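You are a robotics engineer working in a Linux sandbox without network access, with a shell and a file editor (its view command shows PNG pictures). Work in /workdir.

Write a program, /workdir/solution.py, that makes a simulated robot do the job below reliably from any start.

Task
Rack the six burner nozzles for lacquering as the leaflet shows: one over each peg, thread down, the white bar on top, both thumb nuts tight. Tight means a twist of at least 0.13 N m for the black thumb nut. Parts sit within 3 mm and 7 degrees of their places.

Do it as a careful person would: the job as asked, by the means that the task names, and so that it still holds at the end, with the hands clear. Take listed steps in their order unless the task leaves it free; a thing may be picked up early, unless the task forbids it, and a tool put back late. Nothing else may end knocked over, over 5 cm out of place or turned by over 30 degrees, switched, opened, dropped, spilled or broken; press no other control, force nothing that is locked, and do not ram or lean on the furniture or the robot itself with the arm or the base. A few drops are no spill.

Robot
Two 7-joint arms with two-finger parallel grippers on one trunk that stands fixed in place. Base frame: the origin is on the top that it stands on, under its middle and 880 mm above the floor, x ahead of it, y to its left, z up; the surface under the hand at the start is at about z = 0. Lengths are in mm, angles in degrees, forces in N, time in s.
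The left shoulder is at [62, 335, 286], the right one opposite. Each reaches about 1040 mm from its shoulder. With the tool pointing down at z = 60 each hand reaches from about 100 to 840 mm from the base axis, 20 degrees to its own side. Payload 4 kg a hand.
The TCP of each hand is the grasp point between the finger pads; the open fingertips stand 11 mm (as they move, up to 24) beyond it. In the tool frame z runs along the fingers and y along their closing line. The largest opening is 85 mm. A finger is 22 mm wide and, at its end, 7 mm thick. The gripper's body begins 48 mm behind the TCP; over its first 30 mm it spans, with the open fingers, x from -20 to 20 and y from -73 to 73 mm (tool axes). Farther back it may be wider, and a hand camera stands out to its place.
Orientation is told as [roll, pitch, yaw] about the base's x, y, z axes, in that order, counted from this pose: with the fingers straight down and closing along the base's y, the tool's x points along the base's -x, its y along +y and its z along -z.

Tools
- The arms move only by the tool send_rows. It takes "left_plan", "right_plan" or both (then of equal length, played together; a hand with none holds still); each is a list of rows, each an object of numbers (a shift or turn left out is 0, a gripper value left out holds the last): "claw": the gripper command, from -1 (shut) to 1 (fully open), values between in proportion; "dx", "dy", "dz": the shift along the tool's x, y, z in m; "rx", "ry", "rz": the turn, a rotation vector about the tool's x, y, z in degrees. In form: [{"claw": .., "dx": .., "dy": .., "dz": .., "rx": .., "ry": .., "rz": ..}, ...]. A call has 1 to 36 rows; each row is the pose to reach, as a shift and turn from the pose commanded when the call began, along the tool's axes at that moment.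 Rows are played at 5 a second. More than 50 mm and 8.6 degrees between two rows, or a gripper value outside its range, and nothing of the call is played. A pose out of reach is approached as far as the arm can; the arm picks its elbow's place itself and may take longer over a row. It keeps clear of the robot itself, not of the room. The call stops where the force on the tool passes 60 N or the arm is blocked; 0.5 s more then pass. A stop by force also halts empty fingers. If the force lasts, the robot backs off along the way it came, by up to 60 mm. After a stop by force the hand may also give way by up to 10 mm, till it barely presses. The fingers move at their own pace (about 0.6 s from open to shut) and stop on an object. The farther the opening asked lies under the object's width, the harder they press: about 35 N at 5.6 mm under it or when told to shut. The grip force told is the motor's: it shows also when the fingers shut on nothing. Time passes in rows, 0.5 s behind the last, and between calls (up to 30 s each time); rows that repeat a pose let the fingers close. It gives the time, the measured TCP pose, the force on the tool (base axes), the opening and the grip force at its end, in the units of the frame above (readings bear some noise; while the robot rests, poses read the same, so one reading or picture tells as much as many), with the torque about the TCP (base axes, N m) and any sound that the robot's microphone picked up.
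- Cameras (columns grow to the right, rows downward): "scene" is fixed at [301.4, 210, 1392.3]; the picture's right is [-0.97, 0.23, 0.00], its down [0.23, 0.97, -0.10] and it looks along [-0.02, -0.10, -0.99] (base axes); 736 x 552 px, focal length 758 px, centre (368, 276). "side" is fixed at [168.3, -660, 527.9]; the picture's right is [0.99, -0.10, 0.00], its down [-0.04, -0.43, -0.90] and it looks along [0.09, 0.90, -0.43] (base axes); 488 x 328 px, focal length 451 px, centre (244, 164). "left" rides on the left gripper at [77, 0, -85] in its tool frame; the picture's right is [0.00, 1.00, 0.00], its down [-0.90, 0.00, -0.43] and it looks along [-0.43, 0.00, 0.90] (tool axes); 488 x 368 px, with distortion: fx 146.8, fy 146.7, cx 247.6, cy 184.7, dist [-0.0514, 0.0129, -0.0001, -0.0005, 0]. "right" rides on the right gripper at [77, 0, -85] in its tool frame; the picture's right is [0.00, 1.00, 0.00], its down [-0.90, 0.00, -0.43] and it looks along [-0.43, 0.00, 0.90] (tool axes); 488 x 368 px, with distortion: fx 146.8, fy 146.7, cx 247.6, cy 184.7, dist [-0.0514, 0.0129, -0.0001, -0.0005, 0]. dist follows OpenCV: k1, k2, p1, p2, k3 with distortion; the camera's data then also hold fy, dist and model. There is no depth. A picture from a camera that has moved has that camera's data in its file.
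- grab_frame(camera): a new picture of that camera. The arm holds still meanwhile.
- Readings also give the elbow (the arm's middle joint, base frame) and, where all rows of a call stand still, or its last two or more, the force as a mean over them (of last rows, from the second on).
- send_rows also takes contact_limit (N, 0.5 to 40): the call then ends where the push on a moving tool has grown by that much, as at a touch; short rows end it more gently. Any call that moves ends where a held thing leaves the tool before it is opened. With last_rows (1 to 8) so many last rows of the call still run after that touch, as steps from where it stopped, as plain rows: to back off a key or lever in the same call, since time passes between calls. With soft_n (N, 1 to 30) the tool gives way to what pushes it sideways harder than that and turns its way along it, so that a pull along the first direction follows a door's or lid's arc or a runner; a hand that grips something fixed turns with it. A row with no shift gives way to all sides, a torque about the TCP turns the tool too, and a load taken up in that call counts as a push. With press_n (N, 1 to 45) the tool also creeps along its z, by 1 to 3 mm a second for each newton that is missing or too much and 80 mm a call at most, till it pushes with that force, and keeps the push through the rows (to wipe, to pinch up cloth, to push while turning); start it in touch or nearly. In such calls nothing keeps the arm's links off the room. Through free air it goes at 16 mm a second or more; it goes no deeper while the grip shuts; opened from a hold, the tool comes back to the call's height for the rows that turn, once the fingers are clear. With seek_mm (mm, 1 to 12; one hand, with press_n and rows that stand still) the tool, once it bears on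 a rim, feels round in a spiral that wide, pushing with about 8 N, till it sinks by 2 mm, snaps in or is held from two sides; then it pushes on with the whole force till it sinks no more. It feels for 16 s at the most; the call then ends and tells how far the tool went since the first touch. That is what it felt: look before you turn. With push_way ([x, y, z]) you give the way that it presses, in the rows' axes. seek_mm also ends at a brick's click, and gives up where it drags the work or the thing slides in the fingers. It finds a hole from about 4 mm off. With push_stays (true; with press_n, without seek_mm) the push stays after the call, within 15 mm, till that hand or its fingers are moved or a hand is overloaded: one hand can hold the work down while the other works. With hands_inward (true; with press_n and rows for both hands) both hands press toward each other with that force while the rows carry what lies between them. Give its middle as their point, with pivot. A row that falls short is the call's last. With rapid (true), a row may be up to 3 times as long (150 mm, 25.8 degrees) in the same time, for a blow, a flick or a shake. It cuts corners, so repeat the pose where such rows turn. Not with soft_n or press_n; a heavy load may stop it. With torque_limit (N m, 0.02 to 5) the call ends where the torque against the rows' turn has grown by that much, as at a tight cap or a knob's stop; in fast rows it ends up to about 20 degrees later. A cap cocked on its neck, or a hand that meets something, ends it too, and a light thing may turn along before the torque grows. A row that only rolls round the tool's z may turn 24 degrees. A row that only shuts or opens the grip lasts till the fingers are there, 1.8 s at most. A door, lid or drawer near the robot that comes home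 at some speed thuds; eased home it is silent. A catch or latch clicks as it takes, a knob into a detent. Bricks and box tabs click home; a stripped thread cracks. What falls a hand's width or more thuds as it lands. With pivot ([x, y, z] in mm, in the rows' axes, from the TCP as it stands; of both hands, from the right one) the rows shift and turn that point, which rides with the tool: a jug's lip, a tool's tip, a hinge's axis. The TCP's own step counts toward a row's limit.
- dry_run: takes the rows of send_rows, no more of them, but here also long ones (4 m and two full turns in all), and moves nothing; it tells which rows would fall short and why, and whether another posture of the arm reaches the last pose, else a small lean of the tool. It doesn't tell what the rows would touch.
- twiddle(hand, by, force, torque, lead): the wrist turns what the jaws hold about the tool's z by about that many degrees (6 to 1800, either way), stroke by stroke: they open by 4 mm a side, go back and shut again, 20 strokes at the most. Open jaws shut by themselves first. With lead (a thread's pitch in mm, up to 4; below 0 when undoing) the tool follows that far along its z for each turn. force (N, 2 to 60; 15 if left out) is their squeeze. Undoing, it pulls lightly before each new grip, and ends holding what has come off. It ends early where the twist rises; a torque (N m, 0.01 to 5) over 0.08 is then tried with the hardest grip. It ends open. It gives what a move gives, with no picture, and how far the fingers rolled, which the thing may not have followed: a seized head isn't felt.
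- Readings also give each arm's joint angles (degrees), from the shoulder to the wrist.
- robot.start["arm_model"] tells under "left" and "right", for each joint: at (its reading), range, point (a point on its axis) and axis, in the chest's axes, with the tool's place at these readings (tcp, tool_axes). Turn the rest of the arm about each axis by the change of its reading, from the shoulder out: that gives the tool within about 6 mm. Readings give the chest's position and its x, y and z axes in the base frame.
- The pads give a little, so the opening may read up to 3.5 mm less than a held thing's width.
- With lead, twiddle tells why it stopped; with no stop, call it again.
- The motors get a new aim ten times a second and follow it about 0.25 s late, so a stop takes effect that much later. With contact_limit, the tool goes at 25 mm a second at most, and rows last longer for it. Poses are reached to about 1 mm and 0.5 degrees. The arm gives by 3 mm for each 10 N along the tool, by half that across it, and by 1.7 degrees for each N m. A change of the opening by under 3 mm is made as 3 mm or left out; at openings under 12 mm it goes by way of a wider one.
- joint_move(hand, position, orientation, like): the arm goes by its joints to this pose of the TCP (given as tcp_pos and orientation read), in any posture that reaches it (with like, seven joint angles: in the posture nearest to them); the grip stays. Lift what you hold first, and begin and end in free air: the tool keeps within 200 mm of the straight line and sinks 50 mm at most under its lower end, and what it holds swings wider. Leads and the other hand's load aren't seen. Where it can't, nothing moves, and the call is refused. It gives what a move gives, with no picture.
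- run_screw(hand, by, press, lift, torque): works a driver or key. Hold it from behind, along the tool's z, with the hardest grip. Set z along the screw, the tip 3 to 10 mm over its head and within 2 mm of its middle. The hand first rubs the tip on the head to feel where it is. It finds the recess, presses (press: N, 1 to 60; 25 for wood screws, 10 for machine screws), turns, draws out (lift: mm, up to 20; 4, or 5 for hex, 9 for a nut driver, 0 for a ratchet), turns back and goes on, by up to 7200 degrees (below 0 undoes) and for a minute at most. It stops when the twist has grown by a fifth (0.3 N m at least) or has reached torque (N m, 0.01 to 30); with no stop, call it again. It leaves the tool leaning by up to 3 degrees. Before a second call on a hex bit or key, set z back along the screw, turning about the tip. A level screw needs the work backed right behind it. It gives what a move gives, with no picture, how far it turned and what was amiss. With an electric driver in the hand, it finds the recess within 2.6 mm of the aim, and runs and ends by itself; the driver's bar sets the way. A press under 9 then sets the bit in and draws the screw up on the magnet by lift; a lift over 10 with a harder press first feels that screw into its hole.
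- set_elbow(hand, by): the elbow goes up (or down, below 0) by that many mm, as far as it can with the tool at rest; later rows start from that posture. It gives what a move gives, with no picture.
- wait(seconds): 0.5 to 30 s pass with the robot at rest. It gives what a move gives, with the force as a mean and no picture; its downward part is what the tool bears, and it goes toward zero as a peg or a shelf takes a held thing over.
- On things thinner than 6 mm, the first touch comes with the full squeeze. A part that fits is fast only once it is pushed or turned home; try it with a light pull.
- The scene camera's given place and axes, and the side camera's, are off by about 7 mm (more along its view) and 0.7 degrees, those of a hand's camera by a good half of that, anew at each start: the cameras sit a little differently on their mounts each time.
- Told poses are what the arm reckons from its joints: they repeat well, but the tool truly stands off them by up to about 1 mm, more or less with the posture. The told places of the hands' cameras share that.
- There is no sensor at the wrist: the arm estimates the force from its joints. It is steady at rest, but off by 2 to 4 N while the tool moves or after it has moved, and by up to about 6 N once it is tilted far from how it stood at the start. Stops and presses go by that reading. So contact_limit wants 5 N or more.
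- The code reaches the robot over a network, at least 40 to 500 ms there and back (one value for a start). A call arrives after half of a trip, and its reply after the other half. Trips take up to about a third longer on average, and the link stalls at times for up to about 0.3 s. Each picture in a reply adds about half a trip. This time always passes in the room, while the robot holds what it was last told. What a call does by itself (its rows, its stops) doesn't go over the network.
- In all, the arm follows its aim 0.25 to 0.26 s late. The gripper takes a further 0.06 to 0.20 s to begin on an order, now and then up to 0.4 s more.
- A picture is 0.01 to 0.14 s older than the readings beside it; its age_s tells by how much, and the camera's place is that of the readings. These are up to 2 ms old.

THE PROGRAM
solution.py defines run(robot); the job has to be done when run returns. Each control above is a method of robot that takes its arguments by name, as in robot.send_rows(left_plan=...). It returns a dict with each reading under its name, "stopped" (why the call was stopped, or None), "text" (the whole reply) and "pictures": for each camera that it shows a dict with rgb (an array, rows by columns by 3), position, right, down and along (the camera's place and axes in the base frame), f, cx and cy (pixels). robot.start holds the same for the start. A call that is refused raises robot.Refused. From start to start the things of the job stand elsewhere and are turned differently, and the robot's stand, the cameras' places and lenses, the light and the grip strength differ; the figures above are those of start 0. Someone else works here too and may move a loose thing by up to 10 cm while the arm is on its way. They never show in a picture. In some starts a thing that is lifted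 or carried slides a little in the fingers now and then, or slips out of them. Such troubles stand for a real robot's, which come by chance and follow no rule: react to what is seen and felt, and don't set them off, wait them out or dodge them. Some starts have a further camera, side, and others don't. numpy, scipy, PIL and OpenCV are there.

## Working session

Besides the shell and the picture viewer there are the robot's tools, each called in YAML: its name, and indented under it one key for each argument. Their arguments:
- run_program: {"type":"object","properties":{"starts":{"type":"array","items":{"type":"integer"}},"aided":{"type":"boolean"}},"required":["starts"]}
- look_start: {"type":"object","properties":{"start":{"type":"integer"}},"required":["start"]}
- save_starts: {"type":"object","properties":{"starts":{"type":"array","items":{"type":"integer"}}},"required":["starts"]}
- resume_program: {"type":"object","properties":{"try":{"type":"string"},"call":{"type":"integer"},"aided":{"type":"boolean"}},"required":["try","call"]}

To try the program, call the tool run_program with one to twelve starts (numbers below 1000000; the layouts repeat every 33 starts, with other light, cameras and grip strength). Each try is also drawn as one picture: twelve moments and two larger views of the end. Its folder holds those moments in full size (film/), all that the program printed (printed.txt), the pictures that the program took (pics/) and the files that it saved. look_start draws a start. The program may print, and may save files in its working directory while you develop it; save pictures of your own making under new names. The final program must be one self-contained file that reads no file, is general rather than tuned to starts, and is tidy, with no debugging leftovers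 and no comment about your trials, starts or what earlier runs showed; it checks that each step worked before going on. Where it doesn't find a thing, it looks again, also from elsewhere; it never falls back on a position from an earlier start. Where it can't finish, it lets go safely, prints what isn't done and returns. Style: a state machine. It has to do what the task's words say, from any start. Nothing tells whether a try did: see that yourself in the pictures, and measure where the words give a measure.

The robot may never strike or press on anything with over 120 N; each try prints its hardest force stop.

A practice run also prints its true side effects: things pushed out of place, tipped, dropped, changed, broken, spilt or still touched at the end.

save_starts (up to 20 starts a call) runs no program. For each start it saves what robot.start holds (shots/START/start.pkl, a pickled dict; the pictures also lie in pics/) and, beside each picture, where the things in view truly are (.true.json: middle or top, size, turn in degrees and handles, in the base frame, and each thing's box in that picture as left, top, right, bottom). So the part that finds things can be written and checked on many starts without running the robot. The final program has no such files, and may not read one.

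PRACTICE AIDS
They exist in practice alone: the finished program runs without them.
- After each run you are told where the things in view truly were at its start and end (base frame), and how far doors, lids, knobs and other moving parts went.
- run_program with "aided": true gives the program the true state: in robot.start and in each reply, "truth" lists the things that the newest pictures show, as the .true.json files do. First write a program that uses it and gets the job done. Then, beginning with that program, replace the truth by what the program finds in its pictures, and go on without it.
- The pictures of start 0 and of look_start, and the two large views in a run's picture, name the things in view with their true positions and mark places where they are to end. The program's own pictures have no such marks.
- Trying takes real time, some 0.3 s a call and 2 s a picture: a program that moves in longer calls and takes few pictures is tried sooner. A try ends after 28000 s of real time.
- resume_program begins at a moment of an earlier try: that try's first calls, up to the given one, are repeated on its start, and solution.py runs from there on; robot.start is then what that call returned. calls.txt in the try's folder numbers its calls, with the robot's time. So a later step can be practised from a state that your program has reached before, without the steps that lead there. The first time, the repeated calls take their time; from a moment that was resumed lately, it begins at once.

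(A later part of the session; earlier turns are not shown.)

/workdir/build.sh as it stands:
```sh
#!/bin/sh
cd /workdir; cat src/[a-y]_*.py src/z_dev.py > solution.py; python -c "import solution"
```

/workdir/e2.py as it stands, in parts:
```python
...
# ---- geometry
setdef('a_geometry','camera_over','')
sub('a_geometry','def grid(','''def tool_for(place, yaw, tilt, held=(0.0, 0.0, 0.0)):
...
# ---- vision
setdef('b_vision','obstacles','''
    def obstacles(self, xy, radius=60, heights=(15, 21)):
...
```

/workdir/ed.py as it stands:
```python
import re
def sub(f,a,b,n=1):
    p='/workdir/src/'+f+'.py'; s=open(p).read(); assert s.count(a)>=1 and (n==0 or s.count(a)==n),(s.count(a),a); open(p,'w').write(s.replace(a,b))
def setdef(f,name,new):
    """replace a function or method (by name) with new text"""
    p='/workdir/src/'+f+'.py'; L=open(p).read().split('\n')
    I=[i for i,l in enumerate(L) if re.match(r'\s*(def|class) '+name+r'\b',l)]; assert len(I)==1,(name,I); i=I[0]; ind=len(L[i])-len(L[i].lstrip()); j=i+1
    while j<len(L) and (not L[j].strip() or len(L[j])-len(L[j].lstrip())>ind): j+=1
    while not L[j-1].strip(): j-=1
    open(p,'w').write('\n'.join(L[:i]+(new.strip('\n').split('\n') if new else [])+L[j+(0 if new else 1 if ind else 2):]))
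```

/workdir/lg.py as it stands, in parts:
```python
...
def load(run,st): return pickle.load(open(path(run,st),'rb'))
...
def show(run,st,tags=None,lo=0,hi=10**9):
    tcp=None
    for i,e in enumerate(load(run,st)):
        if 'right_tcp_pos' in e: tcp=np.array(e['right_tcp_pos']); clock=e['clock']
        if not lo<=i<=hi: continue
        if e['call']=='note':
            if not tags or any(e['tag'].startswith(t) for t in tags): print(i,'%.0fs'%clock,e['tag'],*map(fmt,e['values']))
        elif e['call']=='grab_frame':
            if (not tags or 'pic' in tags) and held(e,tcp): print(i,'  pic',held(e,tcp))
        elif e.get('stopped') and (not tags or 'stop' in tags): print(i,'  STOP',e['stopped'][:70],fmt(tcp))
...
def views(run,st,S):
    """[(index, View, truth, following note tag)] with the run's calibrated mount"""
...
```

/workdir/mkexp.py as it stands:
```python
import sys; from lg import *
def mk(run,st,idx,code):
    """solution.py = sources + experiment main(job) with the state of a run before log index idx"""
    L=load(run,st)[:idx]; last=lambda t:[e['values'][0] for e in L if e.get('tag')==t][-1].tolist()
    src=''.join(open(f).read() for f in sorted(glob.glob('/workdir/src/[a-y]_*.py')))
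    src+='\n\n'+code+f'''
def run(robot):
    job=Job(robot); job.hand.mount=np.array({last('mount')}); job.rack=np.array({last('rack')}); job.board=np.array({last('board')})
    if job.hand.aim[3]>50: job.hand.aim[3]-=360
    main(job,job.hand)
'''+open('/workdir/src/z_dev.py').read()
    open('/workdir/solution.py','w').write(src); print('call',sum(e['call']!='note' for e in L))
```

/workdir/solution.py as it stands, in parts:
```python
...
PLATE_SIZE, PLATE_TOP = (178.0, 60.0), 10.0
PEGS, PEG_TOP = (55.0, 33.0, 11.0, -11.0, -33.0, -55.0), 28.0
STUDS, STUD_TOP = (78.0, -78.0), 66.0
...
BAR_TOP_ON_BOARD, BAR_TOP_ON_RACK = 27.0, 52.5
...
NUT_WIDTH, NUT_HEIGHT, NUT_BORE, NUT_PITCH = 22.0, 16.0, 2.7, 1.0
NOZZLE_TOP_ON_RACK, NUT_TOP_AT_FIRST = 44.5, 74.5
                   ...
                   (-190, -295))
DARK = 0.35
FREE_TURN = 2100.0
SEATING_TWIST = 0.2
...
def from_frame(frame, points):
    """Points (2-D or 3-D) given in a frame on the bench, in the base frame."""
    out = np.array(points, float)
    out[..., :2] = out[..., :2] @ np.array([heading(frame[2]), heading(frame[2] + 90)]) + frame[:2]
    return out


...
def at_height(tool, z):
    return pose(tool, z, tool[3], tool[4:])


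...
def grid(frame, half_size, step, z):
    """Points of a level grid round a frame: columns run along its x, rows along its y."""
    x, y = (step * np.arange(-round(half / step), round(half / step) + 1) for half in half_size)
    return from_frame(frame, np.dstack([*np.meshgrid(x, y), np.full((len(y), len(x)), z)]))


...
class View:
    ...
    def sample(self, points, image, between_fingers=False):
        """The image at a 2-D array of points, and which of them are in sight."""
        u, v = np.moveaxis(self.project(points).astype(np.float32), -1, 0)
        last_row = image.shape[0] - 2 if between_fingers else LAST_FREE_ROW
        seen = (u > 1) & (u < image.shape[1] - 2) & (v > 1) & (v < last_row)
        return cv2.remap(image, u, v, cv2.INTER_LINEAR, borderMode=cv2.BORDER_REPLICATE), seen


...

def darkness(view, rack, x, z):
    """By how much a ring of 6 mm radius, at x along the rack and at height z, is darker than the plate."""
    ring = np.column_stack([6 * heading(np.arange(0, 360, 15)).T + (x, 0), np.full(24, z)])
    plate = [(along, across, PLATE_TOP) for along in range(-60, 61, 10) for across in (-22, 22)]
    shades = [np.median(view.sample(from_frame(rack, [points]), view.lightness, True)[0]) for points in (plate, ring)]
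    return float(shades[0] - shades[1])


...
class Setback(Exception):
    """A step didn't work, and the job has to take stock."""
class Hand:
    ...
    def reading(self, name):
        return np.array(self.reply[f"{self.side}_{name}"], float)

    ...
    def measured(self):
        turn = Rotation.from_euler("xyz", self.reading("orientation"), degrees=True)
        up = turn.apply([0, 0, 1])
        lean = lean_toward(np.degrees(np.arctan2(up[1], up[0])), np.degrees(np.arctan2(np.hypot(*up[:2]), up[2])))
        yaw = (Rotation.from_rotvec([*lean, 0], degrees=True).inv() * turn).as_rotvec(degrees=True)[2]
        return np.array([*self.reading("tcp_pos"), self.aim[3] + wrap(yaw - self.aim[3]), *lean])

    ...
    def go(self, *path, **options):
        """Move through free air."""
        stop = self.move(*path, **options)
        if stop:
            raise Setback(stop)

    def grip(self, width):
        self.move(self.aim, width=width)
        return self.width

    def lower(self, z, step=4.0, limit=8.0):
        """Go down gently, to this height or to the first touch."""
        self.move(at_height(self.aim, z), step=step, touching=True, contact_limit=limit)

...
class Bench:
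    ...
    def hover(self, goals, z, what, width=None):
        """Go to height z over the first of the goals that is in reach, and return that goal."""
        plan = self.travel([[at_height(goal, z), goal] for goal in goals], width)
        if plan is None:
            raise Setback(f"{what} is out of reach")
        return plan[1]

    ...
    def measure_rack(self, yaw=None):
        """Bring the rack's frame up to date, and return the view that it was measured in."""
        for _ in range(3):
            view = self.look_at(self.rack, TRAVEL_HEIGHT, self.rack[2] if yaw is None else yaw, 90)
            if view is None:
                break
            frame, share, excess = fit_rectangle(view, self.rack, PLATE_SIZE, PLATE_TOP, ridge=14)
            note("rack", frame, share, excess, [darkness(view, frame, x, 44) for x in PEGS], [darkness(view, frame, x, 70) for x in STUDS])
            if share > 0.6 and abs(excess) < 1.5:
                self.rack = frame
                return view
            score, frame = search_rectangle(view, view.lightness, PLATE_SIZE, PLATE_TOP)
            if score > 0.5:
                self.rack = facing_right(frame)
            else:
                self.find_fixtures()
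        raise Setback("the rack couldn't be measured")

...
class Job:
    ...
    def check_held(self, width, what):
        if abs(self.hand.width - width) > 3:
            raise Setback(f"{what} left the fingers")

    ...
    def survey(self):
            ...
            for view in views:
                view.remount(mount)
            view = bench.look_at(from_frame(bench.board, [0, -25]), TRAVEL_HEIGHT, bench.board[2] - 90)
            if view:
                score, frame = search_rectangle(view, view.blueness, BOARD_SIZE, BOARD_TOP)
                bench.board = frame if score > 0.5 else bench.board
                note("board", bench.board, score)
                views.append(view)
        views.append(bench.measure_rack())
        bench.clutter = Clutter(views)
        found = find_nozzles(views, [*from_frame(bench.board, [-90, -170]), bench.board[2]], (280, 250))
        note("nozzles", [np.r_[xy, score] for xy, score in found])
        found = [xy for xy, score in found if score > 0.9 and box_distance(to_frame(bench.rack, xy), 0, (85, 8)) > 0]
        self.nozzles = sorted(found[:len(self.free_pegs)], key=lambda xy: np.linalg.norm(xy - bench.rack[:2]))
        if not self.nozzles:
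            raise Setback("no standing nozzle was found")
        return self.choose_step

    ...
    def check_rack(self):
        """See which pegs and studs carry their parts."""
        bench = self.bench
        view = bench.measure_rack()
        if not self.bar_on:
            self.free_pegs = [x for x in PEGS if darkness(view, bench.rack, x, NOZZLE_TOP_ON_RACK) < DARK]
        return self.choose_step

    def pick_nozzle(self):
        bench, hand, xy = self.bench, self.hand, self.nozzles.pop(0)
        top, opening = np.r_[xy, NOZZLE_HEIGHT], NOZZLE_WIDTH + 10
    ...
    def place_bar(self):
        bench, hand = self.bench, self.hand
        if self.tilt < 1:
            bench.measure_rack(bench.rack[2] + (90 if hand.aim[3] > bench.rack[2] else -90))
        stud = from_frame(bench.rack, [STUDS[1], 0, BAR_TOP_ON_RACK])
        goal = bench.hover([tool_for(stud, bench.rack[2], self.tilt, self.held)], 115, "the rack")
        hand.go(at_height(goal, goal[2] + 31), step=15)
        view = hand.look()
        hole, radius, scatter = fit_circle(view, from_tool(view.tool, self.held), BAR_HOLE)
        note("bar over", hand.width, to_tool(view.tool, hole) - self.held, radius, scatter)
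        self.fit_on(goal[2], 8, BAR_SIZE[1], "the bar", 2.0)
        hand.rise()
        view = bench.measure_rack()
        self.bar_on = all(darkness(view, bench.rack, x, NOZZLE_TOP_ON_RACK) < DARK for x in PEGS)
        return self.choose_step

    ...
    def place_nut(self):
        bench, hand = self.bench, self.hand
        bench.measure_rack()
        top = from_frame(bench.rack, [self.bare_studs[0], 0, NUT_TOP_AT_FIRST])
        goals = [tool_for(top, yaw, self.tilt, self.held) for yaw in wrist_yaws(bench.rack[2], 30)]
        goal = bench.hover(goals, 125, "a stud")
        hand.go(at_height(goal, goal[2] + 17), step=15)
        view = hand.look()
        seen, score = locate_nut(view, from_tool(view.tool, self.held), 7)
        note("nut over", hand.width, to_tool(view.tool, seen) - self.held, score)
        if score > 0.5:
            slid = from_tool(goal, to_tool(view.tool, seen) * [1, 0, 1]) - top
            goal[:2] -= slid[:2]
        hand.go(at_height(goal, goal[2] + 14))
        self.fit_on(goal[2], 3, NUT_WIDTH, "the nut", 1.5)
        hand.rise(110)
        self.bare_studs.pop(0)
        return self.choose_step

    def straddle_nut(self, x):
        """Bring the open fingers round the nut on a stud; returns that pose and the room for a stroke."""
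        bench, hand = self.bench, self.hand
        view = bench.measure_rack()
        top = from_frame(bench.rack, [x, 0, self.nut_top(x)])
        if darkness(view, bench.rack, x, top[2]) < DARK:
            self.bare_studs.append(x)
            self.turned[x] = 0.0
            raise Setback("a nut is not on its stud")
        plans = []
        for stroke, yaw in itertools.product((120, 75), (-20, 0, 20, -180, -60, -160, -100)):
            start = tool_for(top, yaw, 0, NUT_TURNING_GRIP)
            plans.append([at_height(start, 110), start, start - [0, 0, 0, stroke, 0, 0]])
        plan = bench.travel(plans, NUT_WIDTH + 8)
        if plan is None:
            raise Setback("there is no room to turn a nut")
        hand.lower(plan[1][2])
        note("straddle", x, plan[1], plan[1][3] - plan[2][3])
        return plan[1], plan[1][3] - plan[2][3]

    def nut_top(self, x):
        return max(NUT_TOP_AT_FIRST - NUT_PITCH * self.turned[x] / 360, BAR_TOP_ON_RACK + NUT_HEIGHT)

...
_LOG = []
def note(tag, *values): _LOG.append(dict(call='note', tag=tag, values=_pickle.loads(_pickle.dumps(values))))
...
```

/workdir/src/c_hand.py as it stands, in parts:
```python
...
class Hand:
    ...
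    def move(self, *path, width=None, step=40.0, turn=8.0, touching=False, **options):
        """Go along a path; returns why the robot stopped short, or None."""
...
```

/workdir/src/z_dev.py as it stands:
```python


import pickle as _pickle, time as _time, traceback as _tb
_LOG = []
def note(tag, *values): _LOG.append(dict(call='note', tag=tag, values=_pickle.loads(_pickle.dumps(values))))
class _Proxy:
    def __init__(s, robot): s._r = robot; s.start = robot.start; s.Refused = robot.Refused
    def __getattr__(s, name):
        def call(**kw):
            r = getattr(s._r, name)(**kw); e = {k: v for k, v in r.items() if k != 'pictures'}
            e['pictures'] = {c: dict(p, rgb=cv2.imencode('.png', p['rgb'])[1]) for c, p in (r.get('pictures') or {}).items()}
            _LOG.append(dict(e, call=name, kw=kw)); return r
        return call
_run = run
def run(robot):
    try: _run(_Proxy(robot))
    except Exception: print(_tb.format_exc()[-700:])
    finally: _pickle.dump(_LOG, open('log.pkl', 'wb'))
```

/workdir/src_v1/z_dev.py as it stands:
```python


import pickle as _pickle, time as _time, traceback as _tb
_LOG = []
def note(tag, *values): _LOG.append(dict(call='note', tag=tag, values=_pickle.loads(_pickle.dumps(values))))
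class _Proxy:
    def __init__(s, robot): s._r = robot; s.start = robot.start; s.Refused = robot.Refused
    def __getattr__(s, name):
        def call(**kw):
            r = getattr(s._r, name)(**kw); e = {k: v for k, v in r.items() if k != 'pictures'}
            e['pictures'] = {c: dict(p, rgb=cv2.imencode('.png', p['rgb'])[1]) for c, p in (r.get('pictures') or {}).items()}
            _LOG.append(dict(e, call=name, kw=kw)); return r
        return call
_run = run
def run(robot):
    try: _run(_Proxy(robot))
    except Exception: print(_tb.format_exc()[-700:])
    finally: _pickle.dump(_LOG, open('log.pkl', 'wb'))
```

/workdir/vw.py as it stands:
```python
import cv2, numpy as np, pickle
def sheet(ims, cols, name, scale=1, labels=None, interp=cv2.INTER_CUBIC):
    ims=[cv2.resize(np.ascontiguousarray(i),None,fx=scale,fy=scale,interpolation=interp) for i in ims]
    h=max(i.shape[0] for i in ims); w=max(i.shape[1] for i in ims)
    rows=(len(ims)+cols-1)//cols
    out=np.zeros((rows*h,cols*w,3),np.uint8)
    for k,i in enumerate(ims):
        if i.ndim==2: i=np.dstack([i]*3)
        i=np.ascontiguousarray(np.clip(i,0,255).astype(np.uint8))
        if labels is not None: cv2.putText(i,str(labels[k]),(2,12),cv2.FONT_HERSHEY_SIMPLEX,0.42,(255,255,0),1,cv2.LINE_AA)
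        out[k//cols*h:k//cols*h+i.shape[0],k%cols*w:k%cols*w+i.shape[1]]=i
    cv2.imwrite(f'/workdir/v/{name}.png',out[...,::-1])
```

```bash
cd /workdir && python - <<'E'
import solution as S, lg, numpy as np, cv2
from vw import sheet
ims=[];lab=[]
for run,st in [(13,2),(13,3),(13,4),(13,5),(14,6),(14,10),(14,13),(14,19),(14,20)]:
    V=[v for v in lg.views(run,st,S) if v.tag=='rack']
    v=V[-1]; ims.append(v.sample(S.grid(v.note[0],(105,30),0.25,68.5),v.rgb)[0]); lab.append(st)
sheet(ims,3,'a',0.55,lab)
E
```

```text
(no output)
```

View /workdir/v/a.png

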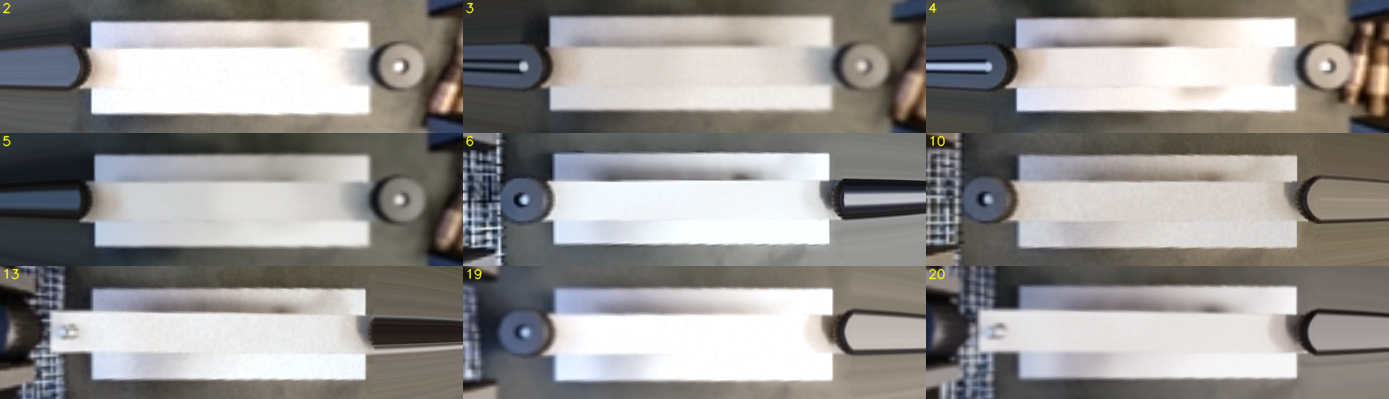

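```bash
cd /workdir && cat > e3.py <<'E'
from ed import *
setdef('b_vision','darkness','''
def shows_nozzle(view, rack, x):
    """Whether the flanks of a nozzle show, dark against the plate, beside the peg at x."""
    flanks = [(x + along, across, 38) for along in (-3, 0, 3) for across in (-6.2, -5.4, 5.4, 6.2)]
    plate = [(along, across, PLATE_TOP) for along in range(-60, 61, 10) for across in (-22, 22)]
    shades = [np.median(view.sample(from_frame(rack, [points]), view.lightness)[0]) for points in (plate, flanks)]
    note("shade", shades[0] - shades[1])
    return shades[0] - shades[1] > 0.33
''')
sub('a_geometry','DARK = 0.35\n','')
sub('d_job',', [darkness(view, frame, x, 44) for x in PEGS], [darkness(view, frame, x, 70) for x in STUDS]','')
sub('d_job','if darkness(view, bench.rack, x, NOZZLE_TOP_ON_RACK) < DARK]','if not shows_nozzle(view, bench.rack, x)]')
sub('d_job','all(darkness(view, bench.rack, x, NOZZLE_TOP_ON_RACK) < DARK for x in PEGS)','not any(shows_nozzle(view, bench.rack, x) for x in PEGS)')
sub('d_job','''        view = bench.measure_rack()
        top = from_frame(bench.rack, [x, 0, self.nut_top(x)])
        if darkness(view, bench.rack, x, top[2]) < DARK:
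            self.bare_studs.append(x)
            self.turned[x] = 0.0
            raise Setback("a nut is not on its stud")
''','''        bench.measure_rack()
        top = from_frame(bench.rack, [x, 0, self.nut_top(x)])
''')
sub('d_job','''        note("straddle"''','''        if hand.grip(NUT_WIDTH - 6) < NUT_WIDTH - 3:
            self.bare_studs.append(x)
            self.turned[x] = 0.0
            raise Setback("a nut is not on its stud")
        hand.grip(NUT_WIDTH + 8)
        note("straddle"''')
sub('d_job','''        goal = bench.hover(goals, 125, "a stud")
        hand.go(at_height(goal, goal[2] + 17), step=15)
''','''        goal = bench.hover(goals, 125, "a stud")
        # Touching the bar beside the stud tells how deep the nut now sits in the fingers.
        beside = goal + np.r_[0.3 * (bench.rack[:2] - top[:2]), 17, 0, 0, 0]
        hand.go(beside, step=15)
        drop = NUT_TOP_AT_FIRST - NUT_HEIGHT - BAR_TOP_ON_RACK
        hand.go(at_height(beside, goal[2] + 6), step=6)
        hand.lower(goal[2] - drop - 4, 2, 6)
        self.check_held(NUT_WIDTH, "the nut")
        note("nut touch", hand.measured[2] + drop - goal[2], hand.reading("force"))
        hand.go(beside, at_height(goal, beside[2]), step=8) if False else None
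        goal[2] = hand.measured[2] + drop
        hand.go(at_height(beside, goal[2] + 17), step=10)
        hand.go(at_height(goal, goal[2] + 17), step=10)
''')
sub('d_job','''        hand.go(beside, at_height(goal, beside[2]), step=8) if False else None
''','')
E
python e3.py; sed -i "s/if not tags or any(e\['tag'\].startswith(t) for t in tags)/if (not tags and e['tag'] not in ('shade','twiddle')) or any(e['tag'].startswith(t) for t in tags or [])/" lg.py; ./build.sh; python - <<'E'
import solution as S, lg, numpy as np
for run,st in [(13,1),(13,2),(13,3),(13,4),(13,5),(14,6),(14,7),(14,10),(14,11),(14,13),(14,14),(14,15),(14,19),(14,20)]:
    V=[v for v in lg.views(run,st,S) if v.tag=='rack']
    a=[];b=[]
    def sh(v,x): S.shows_nozzle(v,v.note[0],x); return S._LOG[-1]['values'][0]
    for k in range(1,min(7,len(V))):
        v=V[k]; d=[sh(v,x) for x in S.PEGS]; b+=d[:k-1]; a+=d[k-1:]
    print(st,'%.2f %.2f'%(max(a),min(b)),'%.2f'%max(sh(V[8],x) for x in S.PEGS) if len(V)>8 else '',end=' | ')
E
```

```text
1 0.19 0.50  | 2 0.23 0.55 -0.01 | 3 0.21 0.59 0.01 | 4 0.21 0.60 0.02 | 5 0.24 0.69 -0.02 | 6 0.22 0.55 -0.00 | 7 0.23 0.66 0.02 | 10 0.18 0.42 -0.01 | 11 0.14 0.40 -0.00 | 13 0.34 0.56 -0.02 | 14 0.17 0.63 -0.00 | 15 0.11 0.52 -0.03 | 19 0.24 0.61 0.01 | 20 0.20 0.60 -0.01 | 
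```

run_program:
  starts: [9,14,17,18,12,29]
  aided: true

```text
start 9: the program ran to its end; ended at 857 s after 386 calls; force stops 0; side effects: none; picture: runs/018_start9/film.png
truly, at the start (base frame, mm): steel lacquering rack middle [194.0, 261.0, 33.0], turned -84.0 degrees; burner nozzle middle [428.0, 107.0, 17.0], turned 174.0 degrees; burner nozzle middle [426.0, 226.0, 17.0], turned -117.0 degrees; burner nozzle middle [303.0, 242.0, 17.0], turned 81.0 degrees; burner nozzle middle [144.0, 177.0, 17.0], turned -97.0 degrees; burner nozzle middle [451.0, 149.0, 17.0], turned -42.0 degrees; burner nozzle middle [467.0, 42.0, 17.0], turned -13.0 degrees; white keeper bar middle [336.0, 315.0, 23.0], turned 7.0 degrees; black thumb nut middle [285.0, 362.0, 17.0], turned 97.0 degrees; black thumb nut middle [375.0, 373.0, 17.0], turned 97.0 degrees; cleaner lid middle [332.0, 551.0, 223.0], turned -83.0 degrees; ultrasonic cleaner middle [332.0, 551.0, 105.0], turned -83.0 degrees; ultrasonic cleaner plug middle [623.0, 625.0, 170.0], turned -83.0 degrees; lid middle [288.0, 752.0, 164.0], turned -83.0 degrees; ultrasonic cleaner cord middle [538.0, 618.0, 30.0]; cleaner timer middle [243.0, 468.0, 61.0], turned to 0.0 degrees (shut 0.0, open 270.0)
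truly, at the end (base frame, mm): steel lacquering rack middle [194.0, 260.0, 33.0], turned -84.0 degrees; burner nozzle middle [191.0, 293.0, 28.0], turned 174.0 degrees; burner nozzle middle [195.0, 249.0, 28.0], turned -117.0 degrees; burner nozzle middle [197.0, 227.0, 28.0], turned 81.0 degrees; burner nozzle middle [200.0, 206.0, 28.0], turned -97.0 degrees; burner nozzle middle [193.0, 271.0, 28.0], turned 18.0 degrees; burner nozzle middle [189.0, 315.0, 28.0], turned -88.0 degrees; white keeper bar middle [194.0, 260.0, 49.0], turned -84.0 degrees; black thumb nut middle [186.0, 338.0, 61.0], turned 161.0 degrees; black thumb nut middle [202.0, 183.0, 61.0], turned 157.0 degrees; cleaner timer middle [243.0, 468.0, 61.0], turned to 0.0 degrees (shut 0.0, open 270.0); wire basket middle [160.0, 491.0, 47.0], turned -83.0 degrees; nozzle rack parts board middle [333.0, 340.0, 10.0], turned 7.0 degrees; domed cap middle [328.0, 174.0, 15.0], turned -164.0 degrees; threaded pipe nipple middle [219.0, 130.0, 6.0], turned -66.0 degrees; air chamber middle [360.0, 199.0, 21.0], turned -75.0 degrees
truly, parts that move: cleaner timer turns from 0 (shut) to 270 (open) degrees: 0 at the start, 0 to 0 on the way, 0 at the end
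pick_nut: a nut is no longer where it was seen
run_nut_down: a pose was out of reach
regroup: a pose was out of reach
regroup: a pose was out of reach
regroup: a pose was out of reach
Not done: 2 nut(s) not tight

start 14: the program ran to its end; ended at 609 s after 341 calls; force stops 0; side effects: none; picture: runs/018_start14/film.png
truly, at the start (base frame, mm): steel lacquering rack middle [222.0, 106.0, 33.0], turned -94.0 degrees; burner nozzle middle [306.0, 51.0, 17.0], turned -152.0 degrees; burner nozzle middle [446.0, -7.0, 17.0], turned -82.0 degrees; burner nozzle middle [362.0, 76.0, 17.0], turned 145.0 degrees; burner nozzle middle [464.0, -57.0, 17.0], turned 70.0 degrees; burner nozzle middle [298.0, 6.0, 17.0], turned -114.0 degrees; burner nozzle middle [336.0, -84.0, 17.0], turned -103.0 degrees; white keeper bar middle [387.0, 146.0, 23.0], turned -3.0 degrees; black thumb nut middle [344.0, 201.0, 17.0], turned 87.0 degrees; black thumb nut middle [434.0, 197.0, 17.0], turned 87.0 degrees; cleaner lid middle [421.0, 380.0, 223.0], turned -93.0 degrees; air chamber middle [391.0, -132.0, 21.0], turned -126.0 degrees; air chamber middle [394.0, -89.0, 21.0], turned -38.0 degrees; domed cap middle [349.0, -153.0, 26.0], turned -93.0 degrees; domed cap middle [348.0, -183.0, 25.0], turned -93.0 degrees; air chamber middle [394.0, -52.0, 21.0], turned -1.0 degrees
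truly, at the end (base frame, mm): steel lacquering rack middle [222.0, 106.0, 33.0], turned -94.0 degrees; burner nozzle middle [217.0, 51.0, 28.0], turned -152.0 degrees; burner nozzle middle [223.0, 139.0, 28.0], turned -83.0 degrees; burner nozzle middle [220.0, 95.0, 28.0], turned 144.0 degrees; burner nozzle middle [225.0, 161.0, 28.0], turned 70.0 degrees; burner nozzle middle [219.0, 73.0, 28.0], turned -115.0 degrees; burner nozzle middle [223.0, 117.0, 28.0], turned -103.0 degrees; white keeper bar middle [222.0, 106.0, 49.0], turned -94.0 degrees; black thumb nut middle [280.0, 203.0, 10.0], turned 13.0 degrees; black thumb nut middle [216.0, 28.0, 61.0], turned 131.0 degrees; nozzle rack parts board middle [388.0, 171.0, 10.0], turned -3.0 degrees; cleaner timer middle [320.0, 312.0, 61.0], turned to 0.0 degrees (shut 0.0, open 270.0); wire basket middle [241.0, 348.0, 47.0], turned -93.0 degrees; air chamber middle [391.0, 28.0, 21.0], turned -85.0 degrees; domed cap middle [356.0, 9.0, 15.0], turned -173.0 degrees; ultrasonic cleaner middle [421.0, 380.0, 105.0], turned -93.0 degrees
truly, parts that move: cleaner timer turns from 0 (shut) to 270 (open) degrees: 0 at the start, 0 to 0 on the way, 0 at the end
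run_nut_down: a nut is not on its stud
pick_nut: a nut is no longer where it was seen
pick_nut: a nut is no longer where it was seen
pick_nut: a nut is no longer where it was seen
pick_nut: a nut is no longer where it was seen
Not done: 1 nut(s) not on, 2 nut(s) not tight

start 17: the program ran to its end; ended at 855 s after 506 calls; force stops 0; side effects: none; picture: runs/018_start17/film.png
truly, at the start (base frame, mm): steel lacquering rack middle [177.0, 341.0, 33.0], turned -81.0 degrees; burner nozzle middle [331.0, 319.0, 17.0], turned 101.0 degrees; burner nozzle middle [296.0, 297.0, 17.0], turned 156.0 degrees; burner nozzle middle [266.0, 250.0, 17.0], turned -60.0 degrees; burner nozzle middle [421.0, 269.0, 17.0], turned -67.0 degrees; burner nozzle middle [258.0, 298.0, 17.0], turned -149.0 degrees; burner nozzle middle [288.0, 213.0, 17.0], turned 148.0 degrees; white keeper bar middle [340.0, 387.0, 23.0], turned 9.0 degrees; black thumb nut middle [287.0, 433.0, 17.0], turned 99.0 degrees; black thumb nut middle [376.0, 447.0, 17.0], turned 99.0 degrees; cleaner lid middle [308.0, 623.0, 223.0], turned -79.0 degrees; domed cap middle [376.0, 23.0, 25.0], turned -79.0 degrees; domed cap middle [370.0, 59.0, 25.0], turned -79.0 degrees; domed cap middle [374.0, -14.0, 24.0], turned -79.0 degrees; domed cap middle [364.0, 89.0, 26.0], turned -79.0 degrees; short domed cap middle [347.0, -30.0, 20.0], turned -79.0 degrees
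truly, at the end (base frame, mm): steel lacquering rack middle [192.0, 294.0, 33.0], turned -85.0 degrees; burner nozzle middle [191.0, 306.0, 28.0], turned 100.0 degrees; burner nozzle middle [192.0, 284.0, 28.0], turned 156.0 degrees; burner nozzle middle [195.0, 262.0, 28.0], turned -61.0 degrees; burner nozzle middle [187.0, 349.0, 28.0], turned -67.0 degrees; burner nozzle middle [197.0, 240.0, 28.0], turned -153.0 degrees; burner nozzle middle [189.0, 327.0, 28.0], turned 148.0 degrees; white keeper bar middle [191.0, 295.0, 48.0], turned 95.0 degrees; black thumb nut middle [185.0, 372.0, 60.0], turned -55.0 degrees; black thumb nut middle [198.0, 217.0, 61.0], turned -131.0 degrees; cleaner timer middle [226.0, 534.0, 61.0], turned to 0.0 degrees (shut 0.0, open 270.0); nozzle rack parts board middle [336.0, 412.0, 10.0], turned 9.0 degrees; wire basket middle [141.0, 550.0, 47.0], turned -79.0 degrees; threaded pipe nipple middle [227.0, 194.0, 6.0], turned -62.0 degrees; domed cap middle [333.0, 247.0, 15.0], turned -160.0 degrees; air chamber middle [362.0, 274.0, 21.0], turned -71.0 degrees
truly, parts that move: clamp lever turns from 0 (shut) to 90 (open) degrees: 0 at the start, 0 to 0 on the way, 0 at the end; cleaner timer turns from 0 (shut) to 270 (open) degrees: 0 at the start, 0 to 0 on the way, 0 at the end
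pick_nut: the fingers missed a nut
tighten_nut: a nut doesn't hold its twist
regroup: a pose was out of reach
regroup: a pose was out of reach
regroup: a pose was out of reach
Not done: 2 nut(s) not tight

start 18: the program ran to its end; ended at 1510 s after 926 calls; force stops 0; side effects: none; picture: runs/018_start18/film.png
truly, at the start (base frame, mm): steel lacquering rack middle [178.0, 289.0, 33.0], turned -76.0 degrees; burner nozzle middle [284.0, 186.0, 17.0], turned -83.0 degrees; burner nozzle middle [293.0, 165.0, 17.0], turned -84.0 degrees; burner nozzle middle [279.0, 262.0, 17.0], turned 32.0 degrees; burner nozzle middle [295.0, 130.0, 17.0], turned -170.0 degrees; burner nozzle middle [331.0, 271.0, 17.0], turned 114.0 degrees; burner nozzle middle [415.0, 185.0, 17.0], turned 149.0 degrees; white keeper bar middle [334.0, 346.0, 23.0], turned 6.0 degrees; black thumb nut middle [284.0, 394.0, 17.0], turned 96.0 degrees; black thumb nut middle [373.0, 403.0, 17.0], turned 96.0 degrees; cleaner lid middle [333.0, 582.0, 223.0], turned -84.0 degrees; ultrasonic cleaner middle [333.0, 582.0, 105.0], turned -84.0 degrees; domed cap middle [342.0, 44.0, 26.0], turned -84.0 degrees; air chamber middle [380.0, 71.0, 21.0], turned -117.0 degrees; domed cap middle [345.0, 14.0, 25.0], turned -84.0 degrees; air chamber middle [377.0, 114.0, 21.0], turned -29.0 degrees
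truly, at the end (base frame, mm): steel lacquering rack middle [189.0, 287.0, 33.0], turned -87.0 degrees; burner nozzle middle [191.0, 254.0, 28.0], turned -94.0 degrees; burner nozzle middle [189.0, 298.0, 28.0], turned -130.0 degrees; burner nozzle middle [192.0, 232.0, 28.0], turned 21.0 degrees; burner nozzle middle [188.0, 320.0, 28.0], turned -172.0 degrees; burner nozzle middle [189.0, 276.0, 28.0], turned 102.0 degrees; burner nozzle middle [187.0, 342.0, 28.0], turned 147.0 degrees; white keeper bar middle [189.0, 287.0, 48.0], turned 92.0 degrees; black thumb nut middle [186.0, 365.0, 60.0], turned -36.0 degrees; black thumb nut middle [193.0, 209.0, 60.0], turned 71.0 degrees; threaded pipe nipple middle [215.0, 162.0, 6.0], turned -67.0 degrees; threaded pipe nipple middle [225.0, 149.0, 6.0], turned -74.0 degrees; threaded pipe nipple middle [175.0, 141.0, 6.0], turned -71.0 degrees; threaded pipe nipple middle [230.0, 137.0, 6.0], turned -75.0 degrees; threaded pipe nipple middle [181.0, 129.0, 6.0], turned -71.0 degrees; threaded pipe nipple middle [188.0, 118.0, 6.0], turned -71.0 degrees
truly, parts that move: cleaner timer turns from 0 (shut) to 270 (open) degrees: 0 at the start, 0 to 0 on the way, 0 at the end
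tighten_nut: a nut doesn't hold its twist
tighten_nut: a nut doesn't hold its twist
tighten_nut: a nut doesn't hold its twist
tighten_nut: a nut doesn't hold its twist
tighten_nut: a nut doesn't hold its twist
Not done: 1 nut(s) not tight

start 12: the program ran to its end; ended at 515 s after 346 calls; force stops 0; side effects: nr nut1 on the floor; picture: runs/018_start12/film.png
truly, at the start (base frame, mm): steel lacquering rack middle [204.0, 83.0, 33.0], turned -100.0 degrees; burner nozzle middle [268.0, 17.0, 17.0], turned 55.0 degrees; burner nozzle middle [429.0, -183.0, 17.0], turned 117.0 degrees; burner nozzle middle [279.0, -43.0, 17.0], turned 7.0 degrees; burner nozzle middle [400.0, 24.0, 17.0], turned 174.0 degrees; burner nozzle middle [434.0, -107.0, 17.0], turned -90.0 degrees; burner nozzle middle [309.0, -151.0, 17.0], turned -102.0 degrees; white keeper bar middle [369.0, 84.0, 23.0], turned -4.0 degrees; black thumb nut middle [328.0, 140.0, 17.0], turned 86.0 degrees; black thumb nut middle [418.0, 134.0, 17.0], turned 86.0 degrees; cleaner lid middle [407.0, 317.0, 223.0], turned -94.0 degrees; 19 mm spanner middle [632.0, -332.0, 399.0], turned 164.0 degrees; 17 mm spanner middle [647.0, -104.0, 408.0], turned 163.0 degrees; ultrasonic cleaner middle [407.0, 317.0, 105.0], turned -94.0 degrees; ultrasonic cleaner plug middle [707.0, 338.0, 170.0], turned -94.0 degrees; cleaner timer middle [306.0, 251.0, 61.0], turned to 0.0 degrees (shut 0.0, open 270.0)
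truly, at the end (base frame, mm): steel lacquering rack middle [204.0, 84.0, 33.0], turned -100.0 degrees; burner nozzle middle [195.0, 29.0, 28.0], turned 55.0 degrees; burner nozzle middle [214.0, 138.0, 28.0], turned 118.0 degrees; burner nozzle middle [199.0, 51.0, 28.0], turned 7.0 degrees; burner nozzle middle [202.0, 73.0, 28.0], turned 174.0 degrees; burner nozzle middle [210.0, 117.0, 28.0], turned -90.0 degrees; burner nozzle middle [206.0, 94.0, 28.0], turned -102.0 degrees; white keeper bar middle [204.0, 84.0, 49.0], turned -100.0 degrees; black thumb nut middle [218.0, 160.0, 61.0], turned 138.0 degrees; black thumb nut middle [115.0, 1743.0, -869.0], turned 156.0 degrees; nozzle rack parts board middle [371.0, 109.0, 10.0], turned -4.0 degrees; air chamber middle [372.0, -34.0, 21.0], turned -86.0 degrees; domed cap middle [336.0, -53.0, 15.0], turned -174.0 degrees; air chamber middle [370.0, -72.0, 21.0], turned -166.0 degrees; air chamber middle [340.0, -94.0, 15.0], turned -174.0 degrees; air chamber middle [373.0, -115.0, 21.0], turned -2.0 degrees
truly, parts that move: cleaner timer turns from 0 (shut) to 270 (open) degrees: 0 at the start, 0 to 0 on the way, 0 at the end
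run_nut_down: a nut is not on its stud
pick_nut: a nut is no longer where it was seen
pick_nut: a nut is no longer where it was seen
pick_nut: a nut is no longer where it was seen
pick_nut: a nut is no longer where it was seen
Not done: 1 nut(s) not on, 2 nut(s) not tight

start 29: the program ran to its end; ended at 266 s after 304 calls; force stops 0; side effects: none; picture: runs/018_start29/film.png
truly, at the start (base frame, mm): steel lacquering rack middle [252.0, 114.0, 33.0], turned -111.0 degrees; burner nozzle middle [342.0, 61.0, 17.0], turned -25.0 degrees; burner nozzle middle [315.0, 24.0, 17.0], turned -159.0 degrees; burner nozzle middle [471.0, -59.0, 17.0], turned 139.0 degrees; burner nozzle middle [447.0, -112.0, 17.0], turned 111.0 degrees; burner nozzle middle [453.0, 31.0, 17.0], turned 4.0 degrees; burner nozzle middle [405.0, 42.0, 17.0], turned 142.0 degrees; white keeper bar middle [414.0, 118.0, 23.0], turned -9.0 degrees; black thumb nut middle [378.0, 178.0, 17.0], turned 81.0 degrees; black thumb nut middle [467.0, 163.0, 17.0], turned 81.0 degrees; cleaner lid middle [476.0, 343.0, 223.0], turned -99.0 degrees; nozzle rack leaflet middle [597.0, -81.0, 115.0], turned -98.0 degrees; air chamber middle [399.0, -84.0, 21.0], turned -7.0 degrees; air chamber middle [401.0, -41.0, 21.0], turned -171.0 degrees; air chamber middle [395.0, -120.0, 21.0], turned -44.0 degrees; air chamber middle [406.0, -4.0, 21.0], turned -91.0 degrees
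truly, at the end (base frame, mm): steel lacquering rack middle [252.0, 114.0, 33.0], turned -111.0 degrees; burner nozzle middle [231.0, 63.0, 28.0], turned -25.0 degrees; burner nozzle middle [311.0, 9.0, 8.0], turned 161.0 degrees; burner nozzle middle [256.0, 125.0, 28.0], turned 138.0 degrees; burner nozzle middle [264.0, 145.0, 28.0], turned 112.0 degrees; burner nozzle middle [248.0, 104.0, 28.0], turned 4.0 degrees; burner nozzle middle [240.0, 84.0, 28.0], turned 142.0 degrees; white keeper bar middle [414.0, 118.0, 23.0], turned -9.0 degrees; black thumb nut middle [378.0, 178.0, 17.0], turned 81.0 degrees; black thumb nut middle [467.0, 163.0, 17.0], turned 81.0 degrees; threaded pipe nipple middle [252.0, -31.0, 6.0], turned -82.0 degrees; threaded pipe nipple middle [208.0, -41.0, 6.0], turned -86.0 degrees; threaded pipe nipple middle [258.0, -46.0, 6.0], turned -90.0 degrees; threaded pipe nipple middle [211.0, -54.0, 6.0], turned -86.0 degrees; threaded pipe nipple middle [260.0, -59.0, 6.0], turned -90.0 degrees; threaded pipe nipple middle [215.0, -66.0, 6.0], turned -86.0 degrees
truly, parts that move: cleaner timer turns from 0 (shut) to 270 (open) degrees: 0 at the start, 0 to 0 on the way, 0 at the end
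pick_nozzle: stopped in row 4 (right hand): the held thing left the tool; the commanded pose is now the measured one
survey: no standing nozzle was found
survey: no standing nozzle was found
survey: no standing nozzle was found
survey: no standing nozzle was found
Not done: 1 peg(s) without a nozzle, the bar is not on, 2 nut(s) not on, 2 nut(s) not tight
```

```bash
cd /workdir && cat > seg.py <<'E'
import sys,lg
# seg.py RUN START FROMTAG [N notes] [tags]
a=sys.argv; L=lg.load(a[1],a[2]); i=[k for k,e in enumerate(L) if e.get('tag')==a[3]][0]
lg.show(a[1],a[2],a[5].split(',') if len(a)>5 else None,i-1,i+int(a[4]))
E
for s in 14 12; do echo == $s; python seg.py 18 $s nuts 75 | cut -c1-170; done
```

```text
== 14
268 228s nuts ([434.5 196.8 25 1.94] [344.1 201.3 25 1.4] [422.7 201.3 25 0.56] [438.5 162.1 25 0.38] [372.7 225.1 25 0.36] [340.7 156.9 25 0.35] [468.5 219.9 25 0.34] [4
273 233s nut hover [0.45 -0.72 0] 0.98 -47.5
277   pic nut[-7.1 7.7 -19.7] y87 t0
278 238s nut grip 22 [0.55 0.03 14.9] [0.84 -0.39 15.1] 0.6
282   pic nut[0 -4.2 -21.7] y35 t36
283 243s rack [221.8 106.4 -93.4] 0.89 -0.17
298   STOP stopped in row 9 (right hand): the force on the tool changed by as muc [223.2 42.8 80.4]
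299 256s nut touch 0.2 [1 0.5 2.2]
302   pic nut[-4.3 7.9 -20.4] y72 t0
303 259s nut over 22 [-4.2 4.7 -3] 0.78
305   STOP stopped in row 8 (right hand): the force on the tool changed by as muc [219.1 24 93.8]
306 263s fit the nut 7.4 [-0.6 0.5 -0.3]
307   STOP stopped in row 3 (right hand): the force on the tool changed by as muc [219.2 24.1 93.8]
308 264s push the nut 7.4 [-0.5 0.6 -0.1]
309   STOP stopped in row 3 (right hand): it sank and bears again, or is held fro [221.4 20.5 86.4]
310 270s seek the nut 0 [1.4 1.4 0.3]
316 274s rack [221.4 106.8 -93.6] 0.94 -0.2
322 283s straddle 78 [216.5 28.9 88.5 -20 0 0] 120
== 12
279 186s nuts ([419.2 134.7 25 2.15] [328.4 141.2 25 1.47] [406.2 135.8 25 0.73] [322.8 94.4 25 0.51] [417.1 74.2 25 0.5] [418.3 90.7 25 0.48] [453.7 156.2 25 0.42] [351.
284 190s nut hover [-0.13 -0.75 0] 1.1 -47.5
288   pic nut[-7.2 6.2 -20.8] y86 t0
289 194s nut grip 22 [-0.52 -0.39 15.5] [-0.36 0.27 15.6] 0.56
293   pic nut[-1.2 -5 -21.9] y27 t36
294 197s rack [204.9 84.2 -99.9] 0.88 -0.28
309   STOP stopped in row 8 (right hand): the force on the tool changed by as muc [198.5 22 80.7]
310 205s nut touch -0.62 [1.1 -1.7 -0.4]
313   pic nut[-3.5 7.8 -20.6] y64 t0
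314 207s nut over 22 [-5 2.99 -3.6] 0.63
316   STOP stopped in row 8 (right hand): the force on the tool changed by as muc [192.6 4.8 93.6]
317 210s fit the nut 6.9 [1.2 -2.3 1.3]
318   STOP stopped in row 3 (right hand): the force on the tool changed by as muc [192.9 5 93.6]
319 211s push the nut 6.9 [1.5 -1.8 0.3]
320   STOP stopped in row 3 (right hand): it sank and bears again, or is held fro [188.5 7.1 86.9]
321 218s seek the nut 0.2 [2.4 -2.1 0.1]
326   pic nut[-366.6 1266.5 -993.6] y69 t90
327 222s rack [205 84.6 -99.9] 0.86 -0.27
332 228s setback a nut is not on its stud
337   pic nut[-77.4 1734.2 -993.1] y156 t90
338 233s rack [204.8 84 -99.9] 0.88 -0.3
341   pic nut[-253 1708.4 -974.3] y156 t90
342 235s nuts ([327.9 140.7 25 1.58] [322.8 92.9 25 0.53] [417.1 74.2 25 0.52] [353.4 163.1 25 0.44] [418.5 96.7 25 0.44] [452.2 156.8 25 0.41] [411.3 159.1 25 0.28] [329
346   pic nut[-213.3 1611.5 -934.5] y156 t90
347 239s nut hover [0.66 -0.64 0] 1.09 -92.5
351   pic nut[-0.1 8.7 -20.2] y86 t0 nut[-213.1 1611.7 -906.2] y156 t90
352 244s nut grip 22 [-0.05 -0 15] [-0.19 0.12 14.9] 0.62
```

```bash
cd /workdir && python - <<'E'
import lg
L=lg.load(18,12)
for i in range(314,326):
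    e=L[i]
    if e['call']!='note': print(i,e['call'],e.get('clock'),e.get('right_tcp_pos'),e.get('right_orientation'),e.get('right_gripper_width'),e.get('right_force'),e.get('heard'),str(e.get('stopped'))[:260])
L=lg.load(18,14); I=[k for k,e in enumerate(L) if e.get('tag')=='nuts']
lg.show(18,14,None,I[1]+1,I[2])
print('call',sum(e['call']!='note' for e in L[:I[2]]))
E
python - <<'E'
from mkexp import *
mk(18,12,321,'''
def main(job,hand):
    r=job.robot
    def say(t):
        v=r.grab_frame(camera='right'); print(t,v['right_tcp_pos'],v['right_gripper_width'],[(t['centre'],t['yaw'],t['tilt']) for t in v['truth'] if 'nut' in t['name'] or 'lacq' in t['name']])
    say('held')
    for w in (25,28,32):
        hand.grip(w); say(w)
    for dz in (2,3,5,10):
        hand.move(at_height(hand.aim,hand.aim[2]+dz)); say(dz)
'''.replace('job.rack','job.bench.rack'))
E
```

```text
315 send_rows 208.0 [192.0, 4.8, 101.2] [0.1, 35.9, -69.9] 22.0 [2.8, -2.7, -0.1] None None
316 send_rows 210.2 [192.6, 4.8, 93.6] [0.0, 36.0, -70.0] 22.0 [1.2, -2.3, 1.3] None stopped in row 8 (right hand): the force on the tool changed by as much as was asked; the commanded pose now lies on the row's line, as far along as the tool got
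318 send_rows 211.3 [192.9, 5.0, 93.6] [0.0, 36.0, -70.0] 22.0 [1.5, -1.8, 0.3] None stopped in row 3 (right hand): the force on the tool changed by as much as was asked; the commanded pose now lies on the row's line, as far along as the tool got
320 send_rows 218.4 [188.5, 7.1, 86.9] [0.2, 36.1, -69.9] 22.0 [2.4, -2.1, 0.1] None stopped in row 3 (right hand): it sank and bears again, or is held from two sides; the commanded pose is now the measured one
322 send_rows 219.4 [188.4, 7.1, 86.8] [0.2, 36.1, -69.9] 32.0 [2.4, -2.3, -0.9] None None
323 send_rows 220.3 [188.7, 7.2, 110.2] [0.3, 36.1, -69.8] 32.0 [1.5, -2.5, 0.6] None None
324 dry_run None None None None None None None
325 send_rows 222.1 [191.6, 8.5, 124.6] [-0.3, 0.0, -100.1] 32.0 [2.6, 0.5, 0.5] thud None
386 509s nut hover [0.5 -0.61 0] 0.85 -92.5
390   pic nut[0 8.3 -19.2] y88 t1
391 514s nut grip 22 [-0.68 0.81 14.6] [-0.44 -0.08 14.8] 0.67
395   pic nut[-0.3 -5.4 -21.6] y86 t36
396 520s rack [221.3 106.5 -93.9] 0.94 -0.18
401   STOP stopped in row 8 (right hand): the force on the tool changed by as muc [224.3 153 80.4]
402 528s nut touch -0.3 [2.5 2.1 0]
405   pic nut[0.5 8.7 -20.3] y86 t1
406 531s nut over 22 [-5.5 -2.09 -4] 0.61
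408   STOP stopped in row 11 (right hand): the force on the tool changed by as mu [225.7 183.6 93.4]
409 535s fit the nut 7 [1.3 0.6 -0.3]
410   STOP stopped in row 4 (right hand): the force on the tool changed by as muc [226 182.6 93.3]
411 537s push the nut 6.9 [1.8 0.6 0.1]
412   STOP stopped in row 3 (right hand): it sank and bears again, or is held fro [225.9 184.7 88.2]
413 542s seek the nut 1.8 [1.4 2.7 1.6]
418   pic nut[63.1 173.8 -116.1] y13 t55
419 546s rack [221.3 105.8 -93.8] 0.93 -0.14
424 554s setback a nut is not on its stud
429   pic nut[63.7 174 -115] y13 t55
430 559s rack [221.4 106.4 -93.8] 0.94 -0.17
433   pic nut[-104.1 107.3 -96] y13 t55
434 563s nuts ([299.5 199.2 25 0.53] [340.5 152.9 25 0.35] [371.7 225.1 25 0.34] [438 161.6 25 0.34] [468.5 219.9 25 0.29] [434.3 145.8 25 0.28] [324.2 227.2 25 0.27] [346.2 225.7 25 0.25])
call 301
call 215
```

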